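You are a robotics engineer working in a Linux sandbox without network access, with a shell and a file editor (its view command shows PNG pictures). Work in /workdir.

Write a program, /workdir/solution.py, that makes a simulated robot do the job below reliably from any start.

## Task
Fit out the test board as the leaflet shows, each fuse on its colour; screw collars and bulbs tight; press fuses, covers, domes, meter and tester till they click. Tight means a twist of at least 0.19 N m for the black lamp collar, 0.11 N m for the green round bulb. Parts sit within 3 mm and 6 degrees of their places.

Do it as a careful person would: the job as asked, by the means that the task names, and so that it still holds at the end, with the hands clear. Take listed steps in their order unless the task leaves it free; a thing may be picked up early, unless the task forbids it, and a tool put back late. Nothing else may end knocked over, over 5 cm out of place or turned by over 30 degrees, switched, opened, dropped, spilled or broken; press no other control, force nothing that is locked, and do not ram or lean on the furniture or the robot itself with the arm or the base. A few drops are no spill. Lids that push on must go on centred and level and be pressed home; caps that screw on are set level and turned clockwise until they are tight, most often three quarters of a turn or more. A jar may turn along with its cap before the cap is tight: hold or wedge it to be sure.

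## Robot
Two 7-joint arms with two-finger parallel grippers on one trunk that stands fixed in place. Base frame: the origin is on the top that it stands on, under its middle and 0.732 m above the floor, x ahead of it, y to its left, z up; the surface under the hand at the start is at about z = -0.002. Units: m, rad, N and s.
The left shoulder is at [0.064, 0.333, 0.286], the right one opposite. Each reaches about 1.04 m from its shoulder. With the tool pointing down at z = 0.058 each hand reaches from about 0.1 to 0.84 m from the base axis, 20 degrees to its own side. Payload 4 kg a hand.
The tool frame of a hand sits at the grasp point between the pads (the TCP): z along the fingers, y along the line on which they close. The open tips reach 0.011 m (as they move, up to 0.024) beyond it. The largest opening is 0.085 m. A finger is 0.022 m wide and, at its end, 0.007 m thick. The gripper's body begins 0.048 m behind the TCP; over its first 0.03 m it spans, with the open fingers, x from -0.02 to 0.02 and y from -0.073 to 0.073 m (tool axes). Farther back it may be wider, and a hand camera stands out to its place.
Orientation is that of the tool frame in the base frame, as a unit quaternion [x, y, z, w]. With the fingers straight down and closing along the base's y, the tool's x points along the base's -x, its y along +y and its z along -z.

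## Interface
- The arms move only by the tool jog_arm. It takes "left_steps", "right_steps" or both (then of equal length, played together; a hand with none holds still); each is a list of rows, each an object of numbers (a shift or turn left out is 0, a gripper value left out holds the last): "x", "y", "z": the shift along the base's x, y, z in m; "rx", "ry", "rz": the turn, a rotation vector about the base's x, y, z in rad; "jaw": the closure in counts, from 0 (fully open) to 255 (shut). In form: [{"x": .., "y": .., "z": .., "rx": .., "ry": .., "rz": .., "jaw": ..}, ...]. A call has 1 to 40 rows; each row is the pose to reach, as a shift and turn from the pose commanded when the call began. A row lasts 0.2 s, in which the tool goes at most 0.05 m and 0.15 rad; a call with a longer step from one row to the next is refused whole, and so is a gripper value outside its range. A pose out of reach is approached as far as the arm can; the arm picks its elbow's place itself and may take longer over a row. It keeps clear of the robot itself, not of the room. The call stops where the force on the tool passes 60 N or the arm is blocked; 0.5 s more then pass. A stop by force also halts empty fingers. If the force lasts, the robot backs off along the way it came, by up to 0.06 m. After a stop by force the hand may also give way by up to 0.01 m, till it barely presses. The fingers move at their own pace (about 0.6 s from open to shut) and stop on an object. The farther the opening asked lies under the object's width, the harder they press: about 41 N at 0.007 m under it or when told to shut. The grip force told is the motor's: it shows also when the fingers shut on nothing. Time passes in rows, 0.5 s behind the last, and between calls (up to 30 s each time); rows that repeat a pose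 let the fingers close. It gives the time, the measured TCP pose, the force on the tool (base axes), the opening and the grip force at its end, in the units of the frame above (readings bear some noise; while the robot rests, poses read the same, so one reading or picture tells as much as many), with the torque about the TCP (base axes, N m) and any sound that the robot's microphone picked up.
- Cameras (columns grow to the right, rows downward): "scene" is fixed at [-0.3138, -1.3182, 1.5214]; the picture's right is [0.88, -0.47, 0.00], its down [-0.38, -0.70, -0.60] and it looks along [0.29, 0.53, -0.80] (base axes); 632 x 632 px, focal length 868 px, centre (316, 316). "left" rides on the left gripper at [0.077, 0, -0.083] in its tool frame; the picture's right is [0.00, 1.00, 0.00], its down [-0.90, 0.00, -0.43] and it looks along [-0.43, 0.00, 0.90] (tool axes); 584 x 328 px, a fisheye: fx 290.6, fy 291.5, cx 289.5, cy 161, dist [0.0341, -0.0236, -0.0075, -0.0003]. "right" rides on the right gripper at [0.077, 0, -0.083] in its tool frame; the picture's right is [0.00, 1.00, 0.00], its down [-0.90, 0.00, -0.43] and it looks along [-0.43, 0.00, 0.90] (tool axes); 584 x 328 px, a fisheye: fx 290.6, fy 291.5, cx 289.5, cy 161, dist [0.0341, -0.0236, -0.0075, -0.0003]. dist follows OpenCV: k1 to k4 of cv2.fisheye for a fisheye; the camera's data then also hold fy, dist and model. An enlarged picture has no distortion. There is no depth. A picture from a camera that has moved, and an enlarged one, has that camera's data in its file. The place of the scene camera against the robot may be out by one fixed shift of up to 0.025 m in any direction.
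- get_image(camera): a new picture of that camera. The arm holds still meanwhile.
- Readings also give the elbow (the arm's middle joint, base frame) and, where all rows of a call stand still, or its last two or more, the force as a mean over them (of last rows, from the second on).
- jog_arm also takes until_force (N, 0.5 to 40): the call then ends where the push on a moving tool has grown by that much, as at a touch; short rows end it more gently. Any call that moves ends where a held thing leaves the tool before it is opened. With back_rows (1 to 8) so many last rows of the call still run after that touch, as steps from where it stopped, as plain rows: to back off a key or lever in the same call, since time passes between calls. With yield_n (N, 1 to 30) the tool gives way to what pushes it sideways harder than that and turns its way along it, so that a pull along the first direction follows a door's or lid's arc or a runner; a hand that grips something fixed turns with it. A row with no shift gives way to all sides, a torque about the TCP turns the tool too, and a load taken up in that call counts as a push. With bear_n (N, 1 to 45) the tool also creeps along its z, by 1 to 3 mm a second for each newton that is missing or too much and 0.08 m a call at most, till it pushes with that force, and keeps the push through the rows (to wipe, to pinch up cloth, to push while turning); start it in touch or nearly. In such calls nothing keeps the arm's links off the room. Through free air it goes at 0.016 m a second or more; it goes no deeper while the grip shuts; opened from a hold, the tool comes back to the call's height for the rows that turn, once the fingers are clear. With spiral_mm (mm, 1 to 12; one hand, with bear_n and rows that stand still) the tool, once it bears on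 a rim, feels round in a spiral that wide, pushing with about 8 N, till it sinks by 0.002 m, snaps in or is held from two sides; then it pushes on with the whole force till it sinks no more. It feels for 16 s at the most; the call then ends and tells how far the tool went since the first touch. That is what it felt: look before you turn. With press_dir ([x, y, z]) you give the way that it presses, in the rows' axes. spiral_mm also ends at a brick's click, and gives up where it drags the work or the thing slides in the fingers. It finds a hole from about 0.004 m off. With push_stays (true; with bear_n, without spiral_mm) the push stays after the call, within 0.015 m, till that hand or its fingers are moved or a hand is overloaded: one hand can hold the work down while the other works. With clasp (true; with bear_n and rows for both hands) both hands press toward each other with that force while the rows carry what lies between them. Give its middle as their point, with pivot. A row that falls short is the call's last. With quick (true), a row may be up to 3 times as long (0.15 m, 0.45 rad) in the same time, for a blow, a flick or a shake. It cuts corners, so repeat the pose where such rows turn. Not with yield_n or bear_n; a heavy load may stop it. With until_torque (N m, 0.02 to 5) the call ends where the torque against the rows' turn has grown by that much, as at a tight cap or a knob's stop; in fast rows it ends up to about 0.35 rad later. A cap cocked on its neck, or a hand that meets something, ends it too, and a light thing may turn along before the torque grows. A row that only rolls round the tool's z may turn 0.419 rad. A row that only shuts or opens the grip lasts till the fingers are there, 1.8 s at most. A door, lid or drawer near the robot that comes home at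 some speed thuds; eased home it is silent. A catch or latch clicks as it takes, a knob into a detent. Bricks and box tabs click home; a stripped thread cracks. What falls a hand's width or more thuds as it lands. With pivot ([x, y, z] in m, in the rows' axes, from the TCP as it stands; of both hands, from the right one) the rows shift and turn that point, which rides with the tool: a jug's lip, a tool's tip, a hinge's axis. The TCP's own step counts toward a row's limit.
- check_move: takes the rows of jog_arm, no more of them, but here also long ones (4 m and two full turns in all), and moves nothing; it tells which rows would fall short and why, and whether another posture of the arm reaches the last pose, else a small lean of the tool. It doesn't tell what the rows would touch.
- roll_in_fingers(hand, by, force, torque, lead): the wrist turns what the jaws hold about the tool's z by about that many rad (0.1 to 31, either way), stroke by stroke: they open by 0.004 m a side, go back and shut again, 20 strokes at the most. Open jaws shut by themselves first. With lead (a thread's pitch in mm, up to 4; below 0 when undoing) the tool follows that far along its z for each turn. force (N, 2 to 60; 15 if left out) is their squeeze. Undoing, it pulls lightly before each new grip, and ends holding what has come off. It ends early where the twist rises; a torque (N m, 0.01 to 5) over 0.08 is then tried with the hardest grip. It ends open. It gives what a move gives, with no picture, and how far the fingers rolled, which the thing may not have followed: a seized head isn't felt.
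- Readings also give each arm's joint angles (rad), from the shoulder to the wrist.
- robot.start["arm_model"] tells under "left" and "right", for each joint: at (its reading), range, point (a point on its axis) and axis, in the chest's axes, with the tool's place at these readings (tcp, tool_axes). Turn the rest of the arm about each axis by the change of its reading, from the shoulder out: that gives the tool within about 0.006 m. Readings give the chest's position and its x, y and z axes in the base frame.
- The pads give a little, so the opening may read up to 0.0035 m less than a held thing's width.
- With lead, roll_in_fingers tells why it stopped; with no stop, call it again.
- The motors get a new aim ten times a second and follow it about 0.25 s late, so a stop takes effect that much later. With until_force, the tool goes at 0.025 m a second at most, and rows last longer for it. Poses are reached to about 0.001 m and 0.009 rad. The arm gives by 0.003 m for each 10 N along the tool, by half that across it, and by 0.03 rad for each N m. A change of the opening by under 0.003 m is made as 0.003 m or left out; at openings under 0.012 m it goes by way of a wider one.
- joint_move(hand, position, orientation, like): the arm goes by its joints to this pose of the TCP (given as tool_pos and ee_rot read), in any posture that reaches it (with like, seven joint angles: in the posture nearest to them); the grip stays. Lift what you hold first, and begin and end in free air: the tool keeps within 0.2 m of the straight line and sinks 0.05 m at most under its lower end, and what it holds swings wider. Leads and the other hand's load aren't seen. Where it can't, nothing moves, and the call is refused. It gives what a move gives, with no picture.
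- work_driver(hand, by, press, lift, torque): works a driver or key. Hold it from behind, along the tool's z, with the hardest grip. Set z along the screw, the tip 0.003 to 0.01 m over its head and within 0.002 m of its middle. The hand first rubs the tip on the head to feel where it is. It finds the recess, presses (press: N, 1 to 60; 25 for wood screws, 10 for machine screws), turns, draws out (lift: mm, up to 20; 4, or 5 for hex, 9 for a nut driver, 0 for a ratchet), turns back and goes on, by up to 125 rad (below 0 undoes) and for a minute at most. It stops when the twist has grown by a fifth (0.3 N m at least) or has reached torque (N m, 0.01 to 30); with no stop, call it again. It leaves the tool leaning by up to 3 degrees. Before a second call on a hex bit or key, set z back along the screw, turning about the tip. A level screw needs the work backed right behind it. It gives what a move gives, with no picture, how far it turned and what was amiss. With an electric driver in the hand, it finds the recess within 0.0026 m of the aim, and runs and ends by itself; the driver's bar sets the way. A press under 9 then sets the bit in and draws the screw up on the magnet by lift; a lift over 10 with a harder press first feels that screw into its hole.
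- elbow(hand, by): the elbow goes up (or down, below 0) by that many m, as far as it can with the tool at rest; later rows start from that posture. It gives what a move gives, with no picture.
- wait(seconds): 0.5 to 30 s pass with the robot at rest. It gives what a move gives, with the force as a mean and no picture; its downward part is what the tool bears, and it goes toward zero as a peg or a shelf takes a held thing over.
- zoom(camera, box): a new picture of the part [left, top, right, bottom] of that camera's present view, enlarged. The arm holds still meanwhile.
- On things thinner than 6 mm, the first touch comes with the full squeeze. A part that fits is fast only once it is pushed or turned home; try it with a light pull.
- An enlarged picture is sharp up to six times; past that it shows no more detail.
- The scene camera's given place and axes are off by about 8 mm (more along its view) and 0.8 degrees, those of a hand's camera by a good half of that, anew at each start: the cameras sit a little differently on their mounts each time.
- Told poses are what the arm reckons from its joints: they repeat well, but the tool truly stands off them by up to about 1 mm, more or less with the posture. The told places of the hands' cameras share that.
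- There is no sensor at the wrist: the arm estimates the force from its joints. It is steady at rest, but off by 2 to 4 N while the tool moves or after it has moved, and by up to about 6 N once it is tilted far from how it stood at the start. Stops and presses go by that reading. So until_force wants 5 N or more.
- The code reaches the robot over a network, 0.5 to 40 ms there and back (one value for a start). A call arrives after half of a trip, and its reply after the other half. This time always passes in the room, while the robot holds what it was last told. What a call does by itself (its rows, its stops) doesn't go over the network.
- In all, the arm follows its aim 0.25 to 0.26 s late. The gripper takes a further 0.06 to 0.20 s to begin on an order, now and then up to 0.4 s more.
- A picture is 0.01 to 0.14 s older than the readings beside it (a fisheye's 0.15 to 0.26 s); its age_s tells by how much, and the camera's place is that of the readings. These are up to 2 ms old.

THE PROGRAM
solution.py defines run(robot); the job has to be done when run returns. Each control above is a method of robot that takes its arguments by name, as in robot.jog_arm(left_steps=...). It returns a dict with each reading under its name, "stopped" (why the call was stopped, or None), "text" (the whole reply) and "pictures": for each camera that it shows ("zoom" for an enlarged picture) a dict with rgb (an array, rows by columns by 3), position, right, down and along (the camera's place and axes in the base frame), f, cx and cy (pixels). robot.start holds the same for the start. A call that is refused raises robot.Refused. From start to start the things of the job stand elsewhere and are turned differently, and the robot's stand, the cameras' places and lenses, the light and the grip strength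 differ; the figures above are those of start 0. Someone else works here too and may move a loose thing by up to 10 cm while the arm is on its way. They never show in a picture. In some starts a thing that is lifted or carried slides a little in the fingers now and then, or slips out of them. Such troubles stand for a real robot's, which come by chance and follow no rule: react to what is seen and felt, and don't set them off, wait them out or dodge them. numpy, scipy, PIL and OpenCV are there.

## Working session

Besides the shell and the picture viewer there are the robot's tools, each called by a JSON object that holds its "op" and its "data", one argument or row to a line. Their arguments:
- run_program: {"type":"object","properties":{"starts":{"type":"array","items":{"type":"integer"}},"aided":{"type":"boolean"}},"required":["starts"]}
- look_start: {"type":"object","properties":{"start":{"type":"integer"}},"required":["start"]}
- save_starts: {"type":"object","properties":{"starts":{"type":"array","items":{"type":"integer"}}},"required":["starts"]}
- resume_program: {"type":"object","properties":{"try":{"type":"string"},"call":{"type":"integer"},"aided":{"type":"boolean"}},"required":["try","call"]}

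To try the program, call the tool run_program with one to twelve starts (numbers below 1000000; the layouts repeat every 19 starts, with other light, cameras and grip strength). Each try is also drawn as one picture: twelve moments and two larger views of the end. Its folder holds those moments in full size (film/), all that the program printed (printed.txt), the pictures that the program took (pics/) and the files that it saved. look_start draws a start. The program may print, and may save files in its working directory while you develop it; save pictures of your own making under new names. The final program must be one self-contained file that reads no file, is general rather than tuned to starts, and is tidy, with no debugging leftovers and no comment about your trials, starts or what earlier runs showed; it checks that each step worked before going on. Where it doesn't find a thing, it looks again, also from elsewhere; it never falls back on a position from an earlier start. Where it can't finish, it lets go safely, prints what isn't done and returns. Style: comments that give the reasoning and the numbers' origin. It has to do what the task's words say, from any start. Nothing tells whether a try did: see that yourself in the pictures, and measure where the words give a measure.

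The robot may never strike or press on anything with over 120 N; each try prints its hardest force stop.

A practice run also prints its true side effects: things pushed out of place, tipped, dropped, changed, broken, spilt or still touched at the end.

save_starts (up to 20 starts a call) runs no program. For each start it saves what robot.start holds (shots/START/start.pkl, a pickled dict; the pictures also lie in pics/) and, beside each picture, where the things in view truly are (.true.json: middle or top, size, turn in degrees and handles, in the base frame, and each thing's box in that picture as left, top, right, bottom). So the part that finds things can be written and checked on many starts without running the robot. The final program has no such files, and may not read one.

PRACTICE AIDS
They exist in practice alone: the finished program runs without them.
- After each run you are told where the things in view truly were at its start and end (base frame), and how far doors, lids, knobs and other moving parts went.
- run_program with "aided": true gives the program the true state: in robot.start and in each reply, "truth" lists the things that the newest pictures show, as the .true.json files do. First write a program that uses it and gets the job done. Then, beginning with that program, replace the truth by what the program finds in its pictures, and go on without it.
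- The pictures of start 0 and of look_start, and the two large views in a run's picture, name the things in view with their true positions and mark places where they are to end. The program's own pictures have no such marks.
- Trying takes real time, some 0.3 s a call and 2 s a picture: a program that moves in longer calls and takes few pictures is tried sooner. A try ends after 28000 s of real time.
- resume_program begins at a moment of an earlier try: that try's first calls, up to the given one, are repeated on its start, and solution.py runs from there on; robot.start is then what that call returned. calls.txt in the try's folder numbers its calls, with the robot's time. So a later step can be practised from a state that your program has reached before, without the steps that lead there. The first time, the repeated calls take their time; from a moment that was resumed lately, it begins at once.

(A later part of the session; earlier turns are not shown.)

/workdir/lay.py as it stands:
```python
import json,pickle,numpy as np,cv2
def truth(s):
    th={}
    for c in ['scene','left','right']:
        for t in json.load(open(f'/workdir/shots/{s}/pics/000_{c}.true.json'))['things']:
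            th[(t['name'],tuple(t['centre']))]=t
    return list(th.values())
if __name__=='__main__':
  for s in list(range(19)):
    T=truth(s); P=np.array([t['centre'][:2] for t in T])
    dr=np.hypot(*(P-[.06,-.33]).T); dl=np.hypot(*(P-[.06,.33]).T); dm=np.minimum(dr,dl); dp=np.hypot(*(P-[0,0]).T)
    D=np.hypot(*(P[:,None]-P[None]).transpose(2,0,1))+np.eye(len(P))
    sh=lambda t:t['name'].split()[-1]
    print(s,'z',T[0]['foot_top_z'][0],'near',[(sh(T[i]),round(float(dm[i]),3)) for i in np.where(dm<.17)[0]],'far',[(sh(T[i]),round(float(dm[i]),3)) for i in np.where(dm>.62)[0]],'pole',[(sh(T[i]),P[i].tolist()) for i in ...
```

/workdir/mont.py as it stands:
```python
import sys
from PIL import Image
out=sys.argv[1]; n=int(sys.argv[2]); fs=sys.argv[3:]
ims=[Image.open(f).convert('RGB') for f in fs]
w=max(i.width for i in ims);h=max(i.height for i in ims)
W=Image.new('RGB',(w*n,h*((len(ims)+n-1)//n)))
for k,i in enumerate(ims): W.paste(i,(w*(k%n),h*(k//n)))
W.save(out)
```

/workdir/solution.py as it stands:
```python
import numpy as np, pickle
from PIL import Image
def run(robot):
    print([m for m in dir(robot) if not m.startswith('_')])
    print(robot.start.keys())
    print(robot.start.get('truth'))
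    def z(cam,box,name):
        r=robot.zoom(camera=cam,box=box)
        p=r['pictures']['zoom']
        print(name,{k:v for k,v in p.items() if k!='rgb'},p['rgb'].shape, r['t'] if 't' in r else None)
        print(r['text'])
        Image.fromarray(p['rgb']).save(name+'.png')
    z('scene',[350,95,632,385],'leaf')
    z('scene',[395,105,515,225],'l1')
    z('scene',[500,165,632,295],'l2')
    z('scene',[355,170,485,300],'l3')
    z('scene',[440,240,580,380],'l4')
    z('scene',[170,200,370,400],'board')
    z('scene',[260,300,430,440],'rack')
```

```bash
cd /workdir; cat > /tmp/t.py <<'E'
import sys; sys.path.insert(0,'/workdir')
from lay import *
for ss in [(0,19,38),(1,20,39),(2,21)]:
    for s in ss:
        T=truth(s); d=pickle.load(open(f'shots/{s}/start.pkl','rb'))
        print(s,[(t['centre'],t['yaw']) for t in T[:3]],d['left_tool_pos'],d['right_tool_pos'],d['pictures']['scene']['position'],d['pictures']['scene']['f'])
import importlib
for m in ['matplotlib','sklearn','skimage','torch','numba','mujoco']:
    try: importlib.import_module(m); print(m,'ok')
    except Exception as e: print(m,'no')
E
python3 /tmp/t.py; python3 mont.py view/a.png 3 shots/{12,13,14,15,17,18}/pics/000_scene.png
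```

```text
0 [([0.432, 0.023, 0.018], -7.0), ([0.081, -0.424, 0.013], -74.0), ([0.257, -0.05, 0.018], 76.0)] [0.3763, -0.0085, 0.3491] [0.0616, -0.6754, 0.3577] [-0.3138 -1.3182  1.5214] 868.2
19 [([0.432, 0.023, 0.018], -7.0), ([0.081, -0.424, 0.013], -74.0), ([0.258, -0.05, 0.018], 76.0)] [0.5386, -0.0708, 0.2944] [0.065, -0.8015, 0.2993] [-0.147   0.2004  0.8736] 601.6
38 [([0.432, 0.023, 0.01], -7.0), ([0.081, -0.424, 0.005], -74.0), ([0.258, -0.05, 0.01], 76.0)] [0.5425, -0.0294, 0.3215] [0.3736, -0.5043, 0.3464] [-0.0949 -1.3835  0.968 ] 726.4
1 [([0.635, 0.357, 0.016], 134.0), ([0.459, -0.32, 0.011], 91.0), ([0.689, 0.169, 0.016], 13.0)] [0.4752, 0.5274, 0.248] [0.3711, 0.0596, 0.2265] [0.2133 0.9623 0.5757] 641.4
20 [([0.635, 0.357, 0.013], 134.0), ([0.459, -0.32, 0.008], 91.0), ([0.689, 0.169, 0.013], 13.0)] [0.4167, 0.4634, 0.3275] [0.3691, 0.0712, 0.2846] [-1.2072 -0.9516  1.4011] 868.2
39 [([0.635, 0.357, 0.012], 134.0), ([0.459, -0.32, 0.007], 91.0), ([0.689, 0.169, 0.012], 13.0)] [0.3871, 0.5439, 0.3239] [0.4509, 0.0881, 0.2624] [-0.5001 -0.5542  0.9866] 806.3
2 [([0.457, 0.16, 0.019], -180.0), ([0.298, -0.479, 0.014], -163.0), ([0.477, 0.252, 0.019], -152.0)] [0.3968, 0.2314, 0.3166] [0.3628, -0.0993, 0.3445] [-0.4189 -2.1701  0.7248] 868.2
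21 [([0.457, 0.16, 0.016], -180.0), ([0.298, -0.479, 0.011], -163.0), ([0.477, 0.252, 0.016], -152.0)] [0.4952, 0.3843, 0.2944] [0.3638, -0.0951, 0.3385] [-0.6109 -1.7363  1.4649] 868.2
matplotlib no
sklearn no
skimage no
torch no
numba no
mujoco ok
```

View /workdir/view/a.png

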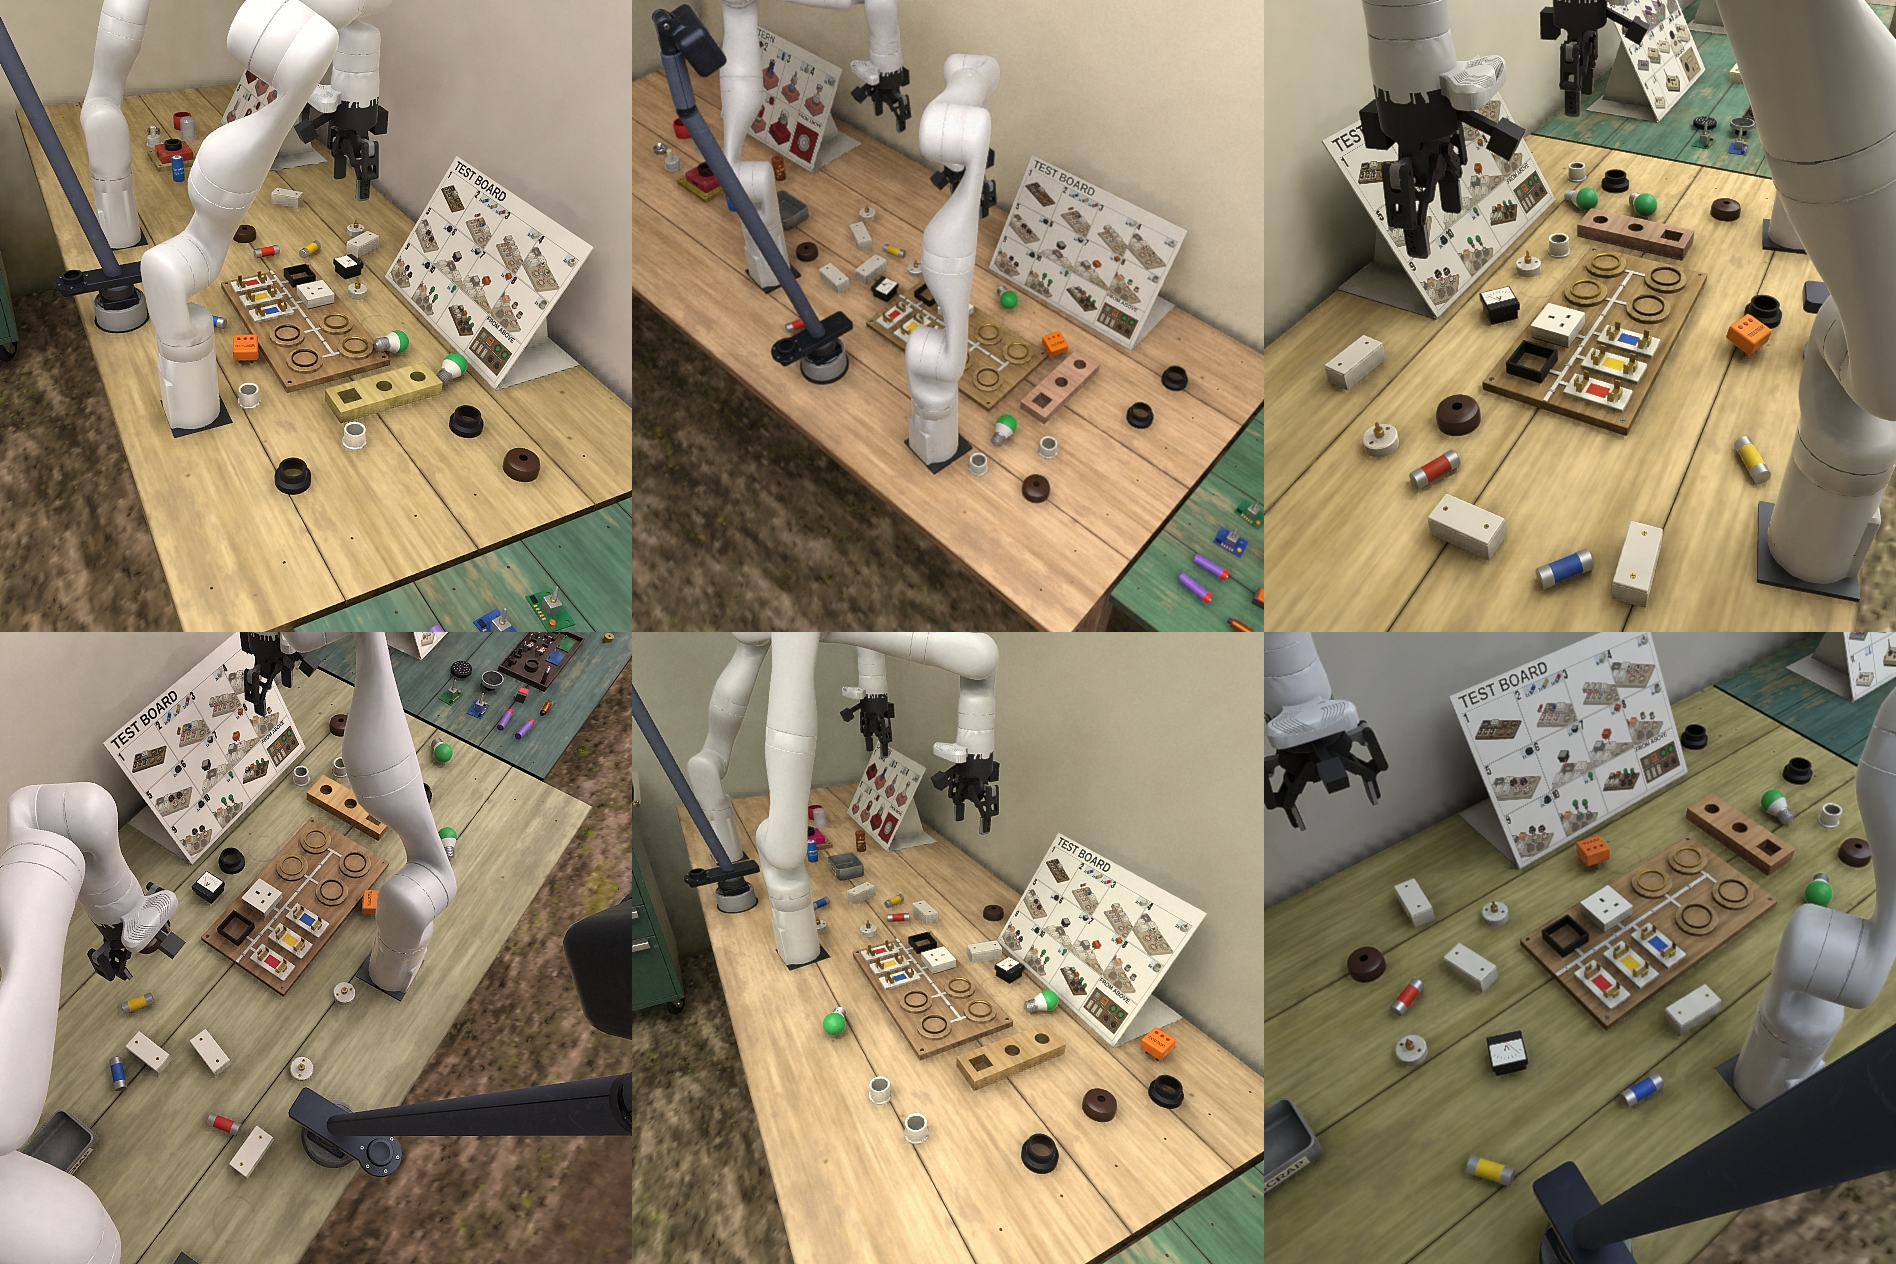

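```bash
cd /workdir; mkdir -p exp; cat > exp/base.py <<'E'
import numpy as np, pickle, time, cv2
from PIL import Image
from scipy.spatial.transform import Rotation as Rot
DOWN=Rot.from_quat([0,1,0,0])
def ori(yaw,tilt=0,roll=0):
    return Rot.from_euler('z',yaw,degrees=True)*Rot.from_euler('y',tilt,degrees=True)*Rot.from_euler('x',roll,degrees=True)*DOWN
class B:
    def __init__(s,robot):
        s.r=robot; s.last=robot.start; s.shots=[]
        s.cmd={h:(np.array(s.last[h+'_tool_pos']),Rot.from_quat(s.last[h+'_ee_rot'])) for h in('left','right')}
    def pose(s,h): return np.array(s.last[h+'_tool_pos']),Rot.from_quat(s.last[h+'_ee_rot'])
    def rows(s,h,p,R,step=.04,astep=.14,jaw=None):
        p0,R0=s.cmd[h]; d=np.array(p)-p0; w=(R*R0.inv()).as_rotvec()
        n=int(max(1,np.ceil(np.linalg.norm(d)/step),np.ceil(np.linalg.norm(w)/astep)))
        rows=[dict(zip(['x','y','z','rx','ry','rz'],map(float,np.r_[d,w]*(i+1)/n))) for i in range(n)]
        if jaw is not None:
            for r in rows: r['jaw']=jaw
        return rows
    def go(s,h,p,R=None,step=.04,jaw=None,hold=0,quiet=True,**k):
        R=R if R is not None else s.cmd[h][1]
        rows=s.rows(h,p,R,step,jaw=jaw); rows+=[rows[-1]]*hold
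        t=time.time(); r=s.r.jog_arm(**{h+'_steps':rows},**k); s.last=r
        s.cmd[h]=(np.array(p,float),R)
        q,Q=s.pose(h)
        if r['stopped'] or k: s.cmd[h]=(q,Q)
        print('go',h,np.round(p,4),'err',np.round((q-p)*1e3,1),np.round((Q*R.inv()).as_rotvec(),3),'F',r[h+'_ft_force'],'w',r[h+'_grip_width'],'t',r['t'],r['stopped'],'real %.1f'%(time.time()-t))
        if not quiet: print(r['text'])
        return r
    def shot(s,h,box=None,tag=''):
        r=s.r.zoom(camera=h,box=[int(round(b)) for b in box]) if box is not None else s.r.get_image(camera=h)
        p=dict(r['pictures']['zoom' if box is not None else h]); p['tag']=tag; p['hand']=h; p['box']=box
        if h!='scene': p['tp']=s.last[h+'_tool_pos']; p['tq']=s.last[h+'_ee_rot']; p['q']=s.last[h+'_joint angles']
        s.shots.append(p); return p
    def pix(s,h,X):
        p,R=s.pose(h); x=R.inv().apply(np.array(X)-p)-[.077,0,-.083]
        c=np.array([[0,1,0],[-.9024,0,-.4308],[-.4308,0,.9024]])@x
        r=np.hypot(c[0],c[1]); th=np.arctan2(r,c[2]); td=th*(1+.0341*th**2-.0236*th**4-.0075*th**6)
        return np.array([289.5+290.6*td*c[0]/r,161+291.5*td*c[1]/r]),np.linalg.norm(c)
    def look(s,h,X,size,tag=''):
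        u,d=s.pix(h,X); a=max(size/d*291/2,27); b=a*584/328
        return s.shot(h,[max(0,u[0]-b),max(0,u[1]-a),min(584,u[0]+b),min(328,u[1]+a)],tag)
    def aim(s,h,X,dist,yaw,tilt=0,roll=0):
        R=ori(yaw,tilt,roll)
        p=np.array(X)-R.apply(np.array([.077,0,-.083])+dist*np.array([-.4308,0,.9024]))
        return s.go(h,p,R,hold=2)
    def save(s): pickle.dump(s.shots,open('shots.pkl','wb'))
E
cat exp/base.py - > solution.py <<'E'
def run(robot):
    b=B(robot)
    r=b.go('left',[.3,.5,.35],quiet=False); print(r.keys(), r['pictures'].keys())
    C=[.34,-.14,.01]
    for k,(d,yaw,tilt,roll) in enumerate([(.33,0,25,0),(.33,0,0,0),(.33,0,-15,0),(.33,0,45,0),(.33,50,0,0),(.36,100,0,0),(.33,40,10,0),(.33,-50,0,0),(.36,-100,0,0)]):
        b.aim('right',C,d,yaw,tilt,roll); print(b.last['right_joint angles'])
        t=time.time()
        p=b.shot('right',None,'board%d'%k)
        for box in ([110,60,470,262],[110,90,330,214],[260,110,480,234]):
            p=b.shot('right',box,'board%d'%k)
            if k==0: print({a:v for a,v in p.items() if a!='rgb'},p['rgb'].shape)
        if k==0:
            for box in ([200,60,400,260],[0,0,584,328],[0,0,200,200],[250,0,350,328]):
                try:
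                    p=b.shot('right',box,'t'); print({a:v for a,v in p.items() if a in('f','cx','cy','along','box')},p['rgb'].shape)
                except robot.Refused as e: print(e)
        print('pics',time.time()-t)
    print(robot.check_move(right_steps=[{'x':.3},{'x':.7}]))
    b.save()
E
```

```text
(no output)
```

{"op": "run_program", "data": {
  "starts": [4]
}}

```text
start 4: the program ran to its end; ended at 25 s after 51 calls; force stops 0; side effects: none; picture: runs/004_start4/film.png
truly, at the start (base frame, m): porcelain tumbler switch middle [0.544, 0.317, 0.014], turned -158.0 degrees; porcelain lamp holder middle [0.542, -0.497, 0.009], turned 91.0 degrees; porcelain tumbler switch middle [0.471, 0.079, 0.014], turned -83.0 degrees; porcelain lamp holder middle [0.44, -0.49, 0.009], turned -54.0 degrees; red cartridge fuse middle [0.39, 0.36, 0.005], turned 146.0 degrees; yellow cartridge fuse middle [0.465, 0.148, 0.005], turned 107.0 degrees; blue cartridge fuse middle [0.208, 0.212, 0.005], turned -14.0 degrees; porcelain fuse cover middle [0.235, 0.107, 0.01], turned -136.0 degrees; porcelain fuse cover middle [0.307, 0.198, 0.01], turned 73.0 degrees; porcelain fuse cover middle [0.015, 0.153, 0.01], turned 132.0 degrees; brown switch dome middle [0.455, 0.236, 0.007], turned -97.0 degrees; brown switch dome middle [0.43, -0.633, 0.007], turned -149.0 degrees; square volt meter middle [0.537, -0.286, 0.01], turned 147.0 degrees; orange socket tester middle [0.16, -0.405, 0.016], turned -61.0 degrees; black lamp collar middle [0.485, -0.182, 0.009], turned -39.0 degrees; black lamp collar middle [0.528, -0.644, 0.009], turned -61.0 degrees
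truly, at the end (base frame, m): porcelain tumbler switch middle [0.544, 0.317, 0.014], turned -158.0 degrees; porcelain lamp holder middle [0.542, -0.497, 0.009], turned 91.0 degrees; porcelain tumbler switch middle [0.471, 0.079, 0.014], turned -83.0 degrees; porcelain lamp holder middle [0.44, -0.49, 0.009], turned -54.0 degrees; red cartridge fuse middle [0.39, 0.36, 0.005], turned 146.0 degrees; yellow cartridge fuse middle [0.465, 0.148, 0.005], turned 107.0 degrees; blue cartridge fuse middle [0.208, 0.212, 0.005], turned -14.0 degrees; porcelain fuse cover middle [0.235, 0.107, 0.01], turned -136.0 degrees; porcelain fuse cover middle [0.307, 0.198, 0.01], turned 73.0 degrees; porcelain fuse cover middle [0.015, 0.153, 0.01], turned 132.0 degrees; brown switch dome middle [0.455, 0.236, 0.007], turned -97.0 degrees; brown switch dome middle [0.43, -0.633, 0.007], turned -149.0 degrees; square volt meter middle [0.537, -0.286, 0.01], turned 147.0 degrees; orange socket tester middle [0.16, -0.405, 0.016], turned -61.0 degrees; black lamp collar middle [0.485, -0.182, 0.009], turned -39.0 degrees; black lamp collar middle [0.528, -0.644, 0.009], turned -61.0 degrees
8.8, 'cy': 295.0, 'box': [200, 60, 400, 260]} (584, 584, 3)
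{'along': array([ 0.0081, -0.0028, -1.    ]), 'f': 136.1, 'cx': 291.8, 'cy': 291.8, 'box': [0, 0, 584, 328]} (584, 584, 3)
{'along': array([ 0.0082, -0.0028, -1.    ]), 'f': 248.2, 'cx': 532.0, 'cy': 532.0, 'box': [0, 0, 200, 200]} (584, 584, 3)
{'along': array([ 0.0082, -0.0027, -1.    ]), 'f': 460.3, 'cx': 272.6, 'cy': 285.2, 'box': [250, 0, 350, 328]} (584, 584, 3)
pics 4.723554372787476
go right [ 0.2748 -0.14    0.2248] err [-0.7 -0.2 -0.3] [-0.004  0.     0.   ] F [0.2, -1.0, -0.3] w 0.0852 t 8.8 None real 1.2
[-0.398, 0.251, -1.314, 2.066, 0.288, 1.03, 2.082]
pics 2.282127618789673
go right [ 0.2215 -0.14    0.2006] err [-0.2 -0.1  0.1] [-0.001 -0.001  0.004] F [1.3, -0.2, 0.3] w 0.0852 t 10.9 None real 1.4
[-0.93, 0.096, -2.093, 2.337, 0.461, 0.798, 1.67]
pics 2.6110501289367676
go right [ 0.4458 -0.14    0.208 ] err [ 0.2 -0.1 -0.2] [ 0.001 -0.001  0.002] F [0.1, -0.2, -0.3] w 0.0852 t 15.1 None real 2.8
[-2.73, -0.955, -2.786, 0.981, -0.382, 2.032, 3.039]
pics 2.496783971786499
go right [ 0.2981 -0.1899  0.2248] err [119.   41.4 -12.9] [-0.285  0.591 -0.677] F [0.2, -1.3, -0.2] w 0.0852 t 16.0 None real 0.7
[-2.791, -0.763, -3.063, 1.234, -0.164, 1.78, 3.056]
pics 2.2147796154022217
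go right [ 0.3536 -0.2169  0.2519] err [ 63.9  69.5 -39.5] [-0.55   0.447 -1.505] F [0.1, -1.6, -0.4] w 0.0852 t 16.8 None real 0.5
[-2.786, -0.764, -3.061, 1.229, -0.162, 1.784, 3.061]
pics 2.0516488552093506
go right [ 0.3194 -0.1573  0.2328] err [ 64.3  69.  -39.3] [-0.098  0.527 -1.572] F [-0.4, -3.0, -0.7] w 0.0852 t 19.4 None real 1.7
[-2.555, -0.661, -2.532, 1.632, -0.749, 1.566, 2.485]
pics 2.1739988327026367
go right [ 0.2981 -0.0901  0.2248] err [ 64.4  68.7 -39.6] [ 0.694 -0.108 -1.502] F [0.0, -1.0, -0.7] w 0.0852 t 22.8 None real 2.3
[-1.658, -0.264, -2.356, 2.356, -1.929, 0.11, 1.829]
pics 2.3440701961517334
go right [ 0.3536 -0.0631  0.2519] err [ 64.3  69.1 -39.7] [ 0.372 -0.601 -1.503] F [-1.0, -0.2, -1.3] w 0.0852 t 25.1 None real 1.5
[-1.758, -0.471, -2.707, 1.833, -2.524, -0.75, 1.532]
pics 2.747358798980713
{'stopped': None, 'text': 'right hand would fall short: row 2 (row 2: joint 3, 4 at its end (1 is at the shoulder); short by 0.271 m and 0.0 rad; no clear posture reaches the last pose from here)', 'right hand would fall short': 'row 2 (row 2: joint 3, 4 at its end (1 is at the shoulder); short by 0.271 m and 0.0 rad; no clear posture reaches the last pose from here)', 'pictures': {}}
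```

```bash
cd /workdir; head -c 3800 runs/004_start4/printed.txt; cat > exp/dump.py <<'E'
import sys,pickle,numpy as np
from PIL import Image,ImageDraw
S=pickle.load(open(sys.argv[1]+'/shots.pkl','rb')); n=int(sys.argv[2]); ids=eval(sys.argv[3])
ims=[]
for i in ids:
    im=Image.fromarray(S[i]['rgb']); ImageDraw.Draw(im).text((3,3),f"{i} {S[i]['tag']}",fill=(255,0,255)); ims.append(im)
w=max(i.width for i in ims);h=max(i.height for i in ims)
W=Image.new('RGB',(w*n,h*((len(ims)+n-1)//n)))
for k,i in enumerate(ims): W.paste(i,(w*(k%n),h*(k//n)))
if len(sys.argv)>4: W=W.resize((int(W.width*float(sys.argv[4])),int(W.height*float(sys.argv[4]))),Image.LANCZOS)
W.save('/workdir/view/a.png')
E
python3 exp/dump.py runs/004_start4 3 "[0,1,2,3,4,5]"
```

```text
go left [0.3  0.5  0.35] err [ 0.9 -0.1 -0.3] [-0.002 -0.002  0.   ] F [0.3, 0.0, 0.3] w 0.0852 t 5.2 None real 3.5
t: 5.2
left_tool_pos: [0.3009, 0.4999, 0.3497]
left_ee_rot: [0.001, 1.0, -0.001, 0.0]
left_ft_force: [0.3, 0.0, 0.3]
left_ft_torque: [0.0, 0.04, -0.03]
left_grip_width: 0.0852
left_grip_force: 0.0
left_joint angles: [-1.627, 0.822, -2.096, 1.735, 0.712, 1.824, 2.707]
left_elbow: [0.0281, 0.6329, 0.5768]
right_tool_pos: [0.4938, -0.2254, 0.2847]
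right_ee_rot: [-0.001, 1.0, 0.0, 0.002]
right_ft_force: [-0.5, -0.3, 0.2]
right_ft_torque: [0.01, -0.07, 0.02]
right_grip_width: 0.0852
right_grip_force: 0.0
right_joint angles: [-0.435, 0.583, -1.131, 1.478, 0.531, 1.412, 2.428]
right_elbow: [0.262, -0.4341, 0.6401]
left joints allow a turn about the tool's z of: [0.524, -6.283]
chest position: [0.0001, -0.0001, 0.2857]
chest axes: [[1.0, 0.0, 0.0], [0.0, 1.0, 0.0], [0.0, 0.0, 1.0]]
dict_keys(['stopped', 'text', 't', 'left_tool_pos', 'left_ee_rot', 'left_ft_force', 'left_ft_torque', 'left_grip_width', 'left_grip_force', 'left_joint angles', 'left_elbow', 'right_tool_pos', 'right_ee_rot', 'right_ft_force', 'right_ft_torque', 'right_grip_width', 'right_grip_force', 'right_joint angles', 'right_elbow', "left joints allow a turn about the tool's z of", 'chest position', 'chest axes', 'pictures']) dict_keys([])
go right [ 0.3717 -0.14    0.2322] err [0.1 0.1 0.3] [-0.002  0.001 -0.002] F [0.5, -1.8, 0.2] w 0.0852 t 6.9 None real 1.3
[-0.192, 0.752, -1.084, 1.515, 0.323, 1.548, 2.222]
{'position': array([ 0.3372, -0.1401,  0.3405]), 'right': array([ 0.0013,  1.    , -0.0029]), 'down': array([ 1.    , -0.0013,  0.008 ]), 'along': array([ 0.008 , -0.0029, -1.    ]), 'f': 395.2, 'cx': 290.8, 'cy': 291.8, 'age_s': 0.226, 'tag': 'board0', 'hand': 'right', 'box': [110, 60, 470, 262], 'tp': [0.3718, -0.1399, 0.2325], 'tq': [0.001, 0.976, -0.001, -0.217], 'q': [-0.192, 0.752, -1.084, 1.515, 0.323, 1.548, 2.222]} (584, 584, 3)
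{'position': array([ 0.3372, -0.1401,  0.3405]), 'right': array([ 0.0013,  1.    , -0.0029]), 'down': array([ 1.    , -0.0013,  0.0081]), 'along': array([ 0.0081, -0.0029, -1.    ]), 'f': 678.0, 'cx': 486.9, 'cy': 316.9, 'age_s': 0.236, 'tag': 'board0', 'hand': 'right', 'box': [110, 90, 330, 214], 'tp': [0.3718, -0.1399, 0.2325], 'tq': [0.001, 0.976, -0.001, -0.217], 'q': [-0.192, 0.752, -1.084, 1.515, 0.323, 1.548, 2.222]} (584, 584, 3)
{'position': array([ 0.3372, -0.1401,  0.3405]), 'right': array([ 0.0014,  1.    , -0.0028]), 'down': array([ 1.    , -0.0013,  0.0081]), 'along': array([ 0.0081, -0.0028, -1.    ]), 'f': 662.2, 'cx': 68.4, 'cy': 261.2, 'age_s': 0.223, 'tag': 'board0', 'hand': 'right', 'box': [260, 110, 480, 234], 'tp': [0.3718, -0.1399, 0.2325], 'tq': [0.001, 0.976, -0.001, -0.217], 'q': [-0.192, 0.752, -1.084, 1.515, 0.323, 1.548, 2.222]} (584, 584, 3)
{'along': array([ 0.0081, -0.0028, -1.    ]), 'f': 781.8, 'cx': 258.8, 'cy': 295.0, 'box': [200, 60, 400, 260]} (584, 584, 3)
{'along': array([ 0.0081, -0.0028, -1.    ]), 'f': 136.1, 'cx': 291.8, 'cy': 291.8, 'box': [0, 0, 584, 328]} (584, 584, 3)
{'along': array([ 0.0082, -0.0028, -1.    ]), 'f': 248.2, 'cx': 532.0, 'cy': 532.0, 'box': [0, 0, 200, 200]} (584, 584, 3)
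{'along': array([ 0.0082, -0.0027, -1.    ]), 'f': 460.3, 'cx': 272.6, 'cy': 285.2, 'box': [250, 0, 350, 328]} (584, 584, 3)
pics 4.723554372787476
go right [ 0.2748 -0.14    0.2248] err [-0.7 -0.2 -0.3] [-0.004  0.     0.   ] F [0.2, -1.0, -0.3] w 0.0852 t 8.8 None real 1.2
[-0.398, 0.251, -1.314, 2.066, 0.288, 1.03, 2.082]
pics 2.282127618789673
go right [ 0.2215 -0.14    0.2006] err [-0.2 -0.1  0.1] [-0.001 -0.001  0.004] F [1.3, -0.2, 0.3] w 0.0852 t 10.9 None real 1.4
[-0.93, 0.096, -2.093, 2.337, 0.461, 0.798, 1.67]
pics 2.6110501289367676
go right [ 0.4458 -0.14    0.208 ] err [ 
```

View /workdir/view/a.png

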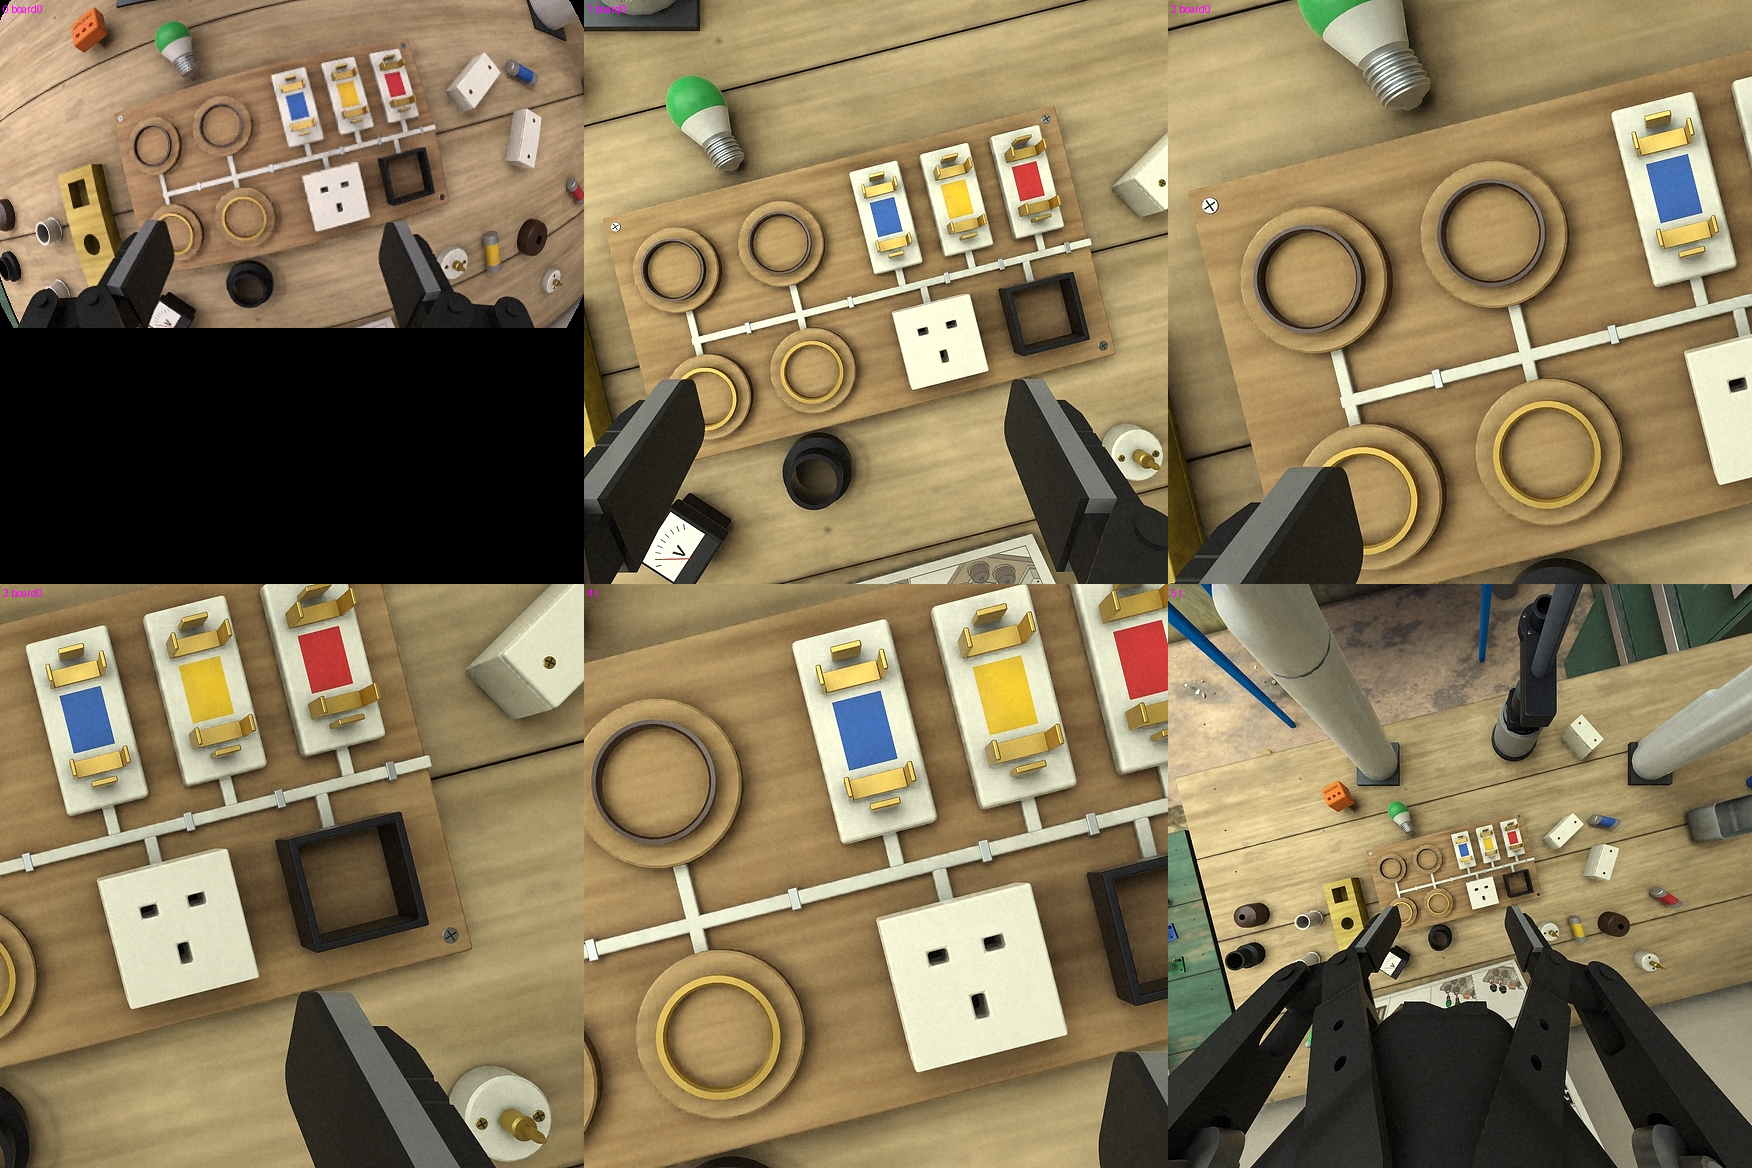

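```bash
cd /workdir; cat > /tmp/t.py <<'E'
import pickle,numpy as np
from scipy.spatial.transform import Rotation as Rot
np.set_printoptions(precision=4,suppress=True,linewidth=200)
for s in (0,5):
  d=pickle.load(open(f'shots/{s}/start.pkl','rb'))
  for h in ('left','right'):
    m=d['arm_model'][h]; P=np.array(m['point']+[m['tcp']]); A=np.array(m['axis']+m['tool_axes'])
    for i in range(7):
        R=Rot.from_rotvec(-m['at'][i]*A[i]/np.linalg.norm(A[i]))
        P[i+1:]=R.apply(P[i+1:]-P[i])+P[i]; A[i+1:]=R.apply(A[i+1:])
    print(h); print(P.T); print(A.T.round(2))
E
python3 /tmp/t.py
```

```text
left
[[ 0.06    0.06    0.06    0.0599  0.06    0.0599  0.06    0.06  ]
 [ 0.33    0.3354  0.3418  0.3354  0.329   0.3288  0.3287  0.3286]
 [-0.1283  0.      0.2104  0.4208  0.6293  0.7352  0.9027  1.0447]]
[[ 0.  0. -0.  0. -0.  0.  0. -1. -0.  0.]
 [ 0.  1. -0.  1.  0.  1. -0.  0. -1. -0.]
 [-1.  0.  1.  0.  1.  0.  1.  0. -0.  1.]]
right
[[ 0.06    0.06    0.06    0.06    0.06    0.06    0.06    0.06  ]
 [-0.33   -0.3354 -0.3418 -0.3354 -0.329  -0.3288 -0.3287 -0.3287]
 [-0.1283  0.      0.2104  0.4208  0.6292  0.7352  0.9027  1.0447]]
[[ 0.  0.  0.  0.  0. -0. -0. -1.  0.  0.]
 [ 0.  1.  0.  1. -0.  1. -0. -0. -1.  0.]
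 [ 1.  0. -1. -0. -1. -0. -1.  0.  0.  1.]]
left
[[ 0.06    0.06    0.06    0.06    0.0601  0.0601  0.0601  0.0601]
 [ 0.33    0.3354  0.3418  0.3354  0.329   0.3288  0.3286  0.3286]
 [-0.1283  0.      0.2104  0.4208  0.6292  0.7351  0.9026  1.0446]]
[[ 0.  0.  0.  0.  0.  0.  0. -1. -0.  0.]
 [ 0.  1. -0.  1. -0.  1.  0.  0. -1.  0.]
 [-1.  0.  1.  0.  1.  0.  1.  0.  0.  1.]]
right
[[ 0.06    0.06    0.06    0.06    0.0601  0.0601  0.0602  0.0603]
 [-0.33   -0.3354 -0.3418 -0.3354 -0.329  -0.3288 -0.3286 -0.3286]
 [-0.1283 -0.      0.2104  0.4208  0.6293  0.7352  0.9026  1.0447]]
[[ 0.  0. -0.  0. -0.  0. -0. -1. -0.  0.]
 [ 0.  1.  0.  1. -0.  1. -0.  0. -1.  0.]
 [ 1.  0. -1.  0. -1. -0. -1.  0.  0.  1.]]
```

```bash
cd /workdir; cat >> exp/base.py <<'E'
SH={'left':np.array([.06,.33,.286]),'right':np.array([.06,-.33,.286])}
SG={'left':np.array([-1,1,1,1,1,1,1]),'right':np.array([1,1,-1,1,-1,1,-1])}
LIM=np.array([3.054,2.199,3.054,2.53,3.054,2.042,3.054])
def ik(h,p,R):
    M=R.as_matrix(); w=np.array(p)-.3095*M[:,2]-SH[h]; d=np.linalg.norm(w); a,b=.4208,.3144
    if not .244<d<.734: return None
    u=w/d; up=np.array([0,0,1.])-u*u[2]; up/=np.linalg.norm(up); sd=np.cross(u,up)
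    l=(a*a-b*b+d*d)/(2*d); r=np.sqrt(a*a-l*l); best=None
    for psi in np.radians(np.arange(-60,61,5)):
        e=u*l+r*(np.cos(psi)*up+np.sin(psi)*sd); z3=e/a; z5=(w-e)/b
        y=np.cross(z3,z5); y/=np.linalg.norm(y)
        R3=np.c_[np.cross(y,z3),y,z3]; R4=np.c_[np.cross(y,z5),y,z5]
        A=Rot.from_matrix(R3).as_euler('ZYZ'); Wr=Rot.from_matrix(R4.T@M@np.diag([-1,-1,1])).as_euler('ZYZ')
        fl=lambda v:np.array([v[0]+np.pi,-v[1],v[2]+np.pi])
        for k,A_ in enumerate((A,fl(A))):
            for W_ in (Wr,fl(Wr)):
                q=np.r_[A_,np.arccos(z3@z5),W_]; q=((q+np.pi)%(2*np.pi)-np.pi)*SG[h]
                m=(LIM-np.abs(q))[[0,1,2,4,5,6]]
                c=abs(psi)+k+np.sum(np.maximum(0,.6-m))*3+100*(m.min()<0)
                if best is None or c<best[0]: best=(c,q)
    return best[1] if best[0]<100 else None
def jm(s,h,p,R):
    q=ik(h,p,R)
    if q is None: print('no ik',p); return None
    t=time.time()
    try: r=s.r.joint_move(hand=h,position=[float(v) for v in p],orientation=R.as_quat().tolist(),like=q.tolist())
    except s.r.Refused as e: print('refused',np.round(p,3),e); return None
    s.last=r; s.cmd[h]=(np.array(p,float),R); P,Q=s.pose(h)
    print('jm',h,np.round(p,3),'err',np.round((P-p)*1e3,1),np.round((Q*R.inv()).as_rotvec(),3),'dq',np.round(r[h+'_joint angles']-q,2),'t',r['t'],r['stopped'],'real %.1f'%(time.time()-t))
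    return r
def aim(s,h,X,dist,yaw,tilt=0,roll=0):
    R=ori(yaw,tilt,roll)
    return s.jm(h,np.array(X)-R.apply(np.array([.077,0,-.083])+dist*np.array([-.4308,0,.9024])),R)
def look(s,h,X,size,tag=''):
    if h=='scene':
        c=s.r.start['pictures']['scene']; x=np.array([c['right'],c['down'],c['along']])@(np.array(X)-c['position'])
        u=x[:2]/x[2]*c['f']+316; a=size/x[2]*c['f']/2; W=H=632
    else:
        u,d=s.pix(h,X); a=max(size/d*291/2,30); W,H=584,328
    return s.shot(h,[max(0,u[0]-a),max(0,u[1]-a),min(W,u[0]+a),min(H,u[1]+a)],tag)
def jaw(s,h,v):
    s.last=s.r.jog_arm(**{h+'_steps':[{'jaw':v}]*2}); print('jaw',v,s.last[h+'_grip_width'],s.last[h+'_grip_force'])
B.jm=jm; B.aim=aim; B.look=look; B.jaw=jaw
E
cat exp/base.py - > solution.py <<'E'
def run(robot):
    b=B(robot)
    c=robot.start['pictures']['scene']
    P=np.array([.3,-.72,.25]); v=P+[0,0,.1]-c['position']; v/=np.linalg.norm(v)
    r=np.cross(v,[0,0,1]); r/=np.linalg.norm(r); dn=np.cross(v,r)
    R0=Rot.from_matrix(np.c_[r,np.cross(dn,r),dn])
    for a in (0,90,270):
        R=R0*Rot.from_euler('z',a,degrees=True)
        if b.jm('right',P,R):
            b.look('scene',P-dn*.15,.42,'hand%d'%a)
            b.look('scene',P-dn*.07,.22,'hand%d'%a)
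            if a==90:
                for j in (64,128,192,255):
                    b.jaw('right',j); b.look('scene',P-dn*.07,.22,'jaw%d'%j)
                b.jaw('right',0)
    for j in (20,40,60,80,100,120,140,160,180,200,220,240,255,0): b.jaw('right',j)
    b.save()
E
```

```text
(no output)
```

{"op": "run_program", "data": {
  "starts": [2]
}}

```text
start 2: the program ran to its end; ended at 44 s after 32 calls; force stops 0; side effects: none; picture: runs/005_start2/film.png
truly, at the start (base frame, m): porcelain tumbler switch middle [0.457, 0.16, 0.019], turned -180.0 degrees; porcelain lamp holder middle [0.298, -0.479, 0.014], turned -163.0 degrees; porcelain tumbler switch middle [0.477, 0.252, 0.019], turned -152.0 degrees; porcelain lamp holder middle [0.416, -0.581, 0.014], turned -142.0 degrees; red cartridge fuse middle [0.121, 0.217, 0.009], turned -129.0 degrees; yellow cartridge fuse middle [0.12, 0.092, 0.009], turned 165.0 degrees; blue cartridge fuse middle [0.534, 0.147, 0.009], turned -167.0 degrees; porcelain fuse cover middle [0.503, 0.006, 0.014], turned -126.0 degrees; porcelain fuse cover middle [0.317, 0.44, 0.014], turned -103.0 degrees; porcelain fuse cover middle [0.332, 0.31, 0.014], turned 156.0 degrees; brown switch dome middle [0.585, 0.239, 0.011], turned 30.0 degrees; brown switch dome middle [0.506, -0.323, 0.011], turned 123.0 degrees; square volt meter middle [0.33, 0.174, 0.015], turned 27.0 degrees; orange socket tester middle [0.468, -0.201, 0.02], turned -51.0 degrees; black lamp collar middle [0.088, -0.215, 0.013], turned -142.0 degrees; black lamp collar middle [0.104, -0.435, 0.013], turned -126.0 degrees
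truly, at the end (base frame, m): porcelain tumbler switch middle [0.457, 0.16, 0.019], turned -180.0 degrees; porcelain lamp holder middle [0.298, -0.479, 0.014], turned -163.0 degrees; porcelain tumbler switch middle [0.477, 0.252, 0.019], turned -152.0 degrees; porcelain lamp holder middle [0.416, -0.581, 0.014], turned -142.0 degrees; red cartridge fuse middle [0.121, 0.217, 0.009], turned -129.0 degrees; yellow cartridge fuse middle [0.12, 0.092, 0.009], turned 165.0 degrees; blue cartridge fuse middle [0.534, 0.147, 0.009], turned -167.0 degrees; porcelain fuse cover middle [0.503, 0.006, 0.014], turned -126.0 degrees; porcelain fuse cover middle [0.317, 0.44, 0.014], turned -103.0 degrees; porcelain fuse cover middle [0.332, 0.31, 0.014], turned 156.0 degrees; brown switch dome middle [0.585, 0.239, 0.011], turned 30.0 degrees; brown switch dome middle [0.506, -0.323, 0.011], turned 123.0 degrees; square volt meter middle [0.33, 0.174, 0.015], turned 27.0 degrees; orange socket tester middle [0.468, -0.201, 0.02], turned -51.0 degrees; black lamp collar middle [0.088, -0.215, 0.013], turned -142.0 degrees; black lamp collar middle [0.104, -0.435, 0.013], turned -126.0 degrees
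jm right [ 0.3  -0.72  0.25] err [-0.1 -0.2  0.2] [ 0.003 -0.001 -0.001] dq [ 0.02  0.    0.03 -0.   -0.02  0.    0.02] t 6.8 None real 4.5
jm right [ 0.3  -0.72  0.25] err [0.  0.  0.3] [ 0.    -0.001 -0.002] dq [ 0.03 -0.    0.04  0.   -0.02 -0.01  0.02] t 12.1 None real 3.2
jaw 64 0.064 0.1
jaw 128 0.0419 0.0
jaw 192 0.0211 0.1
jaw 255 0.0 38.1
jaw 0 0.0851 0.2
jm right [ 0.3  -0.72  0.25] err [-0.1 -0.3 -0.2] [-0.003 -0.001 -0.002] dq [-0. -0. -0.  0.  0. -0. -0.] t 28.2 None real 6.8
jaw 20 0.0784 0.1
jaw 40 0.0723 0.0
jaw 60 0.0653 0.0
jaw 80 0.0582 0.0
jaw 100 0.0525 0.0
jaw 120 0.0451 0.1
jaw 140 0.0384 0.1
jaw 160 0.0314 0.0
jaw 180 0.0253 0.1
jaw 200 0.0182 0.0
jaw 220 0.0112 0.0
jaw 240 0.0048 0.1
jaw 255 0.0 40.1
jaw 0 0.0851 0.1
```

```bash
cd /workdir; cat > exp/handgrid.py <<'E'
import pickle,numpy as np,cv2
from scipy.spatial.transform import Rotation as Rot
S=pickle.load(open('runs/005_start2/shots.pkl','rb'))
out=[]
for i in (0,2,8,1,3,5):
    p=S[i]; R=Rot.from_quat(p['tq']); im=(255*(p['rgb']/255.)**.6).astype(np.uint8).copy()
    ax=0 if p['tag']=='hand0' else 1
    def pr(a,z):
        X=np.zeros(3);X[ax]=a;X[2]=z
        x=np.array([p['right'],p['down'],p['along']])@(R.apply(X)+p['tp']-p['position'])
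        return tuple(int(round(v)) for v in x[:2]/x[2]*p['f']+[p['cx'],p['cy']])
    for a in range(-140,141,20):
        for z in range(-340,41,20):
            cv2.circle(im,pr(a/1e3,z/1e3),1,(255,0,255) if a and z else (255,255,0),-1)
        cv2.putText(im,str(a),(pr(a/1e3,0)[0]-10,625),0,.33,(0,0,255))
    for z in range(-340,41,20): cv2.putText(im,str(z),(0,pr(0,z/1e3)[1]+3),0,.35,(0,0,255))
    out.append(im)
cv2.imwrite('view/a.png',np.vstack([np.hstack(out[:3]),np.hstack(out[3:])])[...,::-1])
E
python3 exp/handgrid.py
```

```text
Traceback (most recent call last):
  File "/workdir/exp/handgrid.py", line 6, in <module>
    p=S[i]; R=Rot.from_quat(p['tq']); im=(255*(p['rgb']/255.)**.6).astype(np.uint8).copy()
                            ~^^^^^^
KeyError: 'tq'
```

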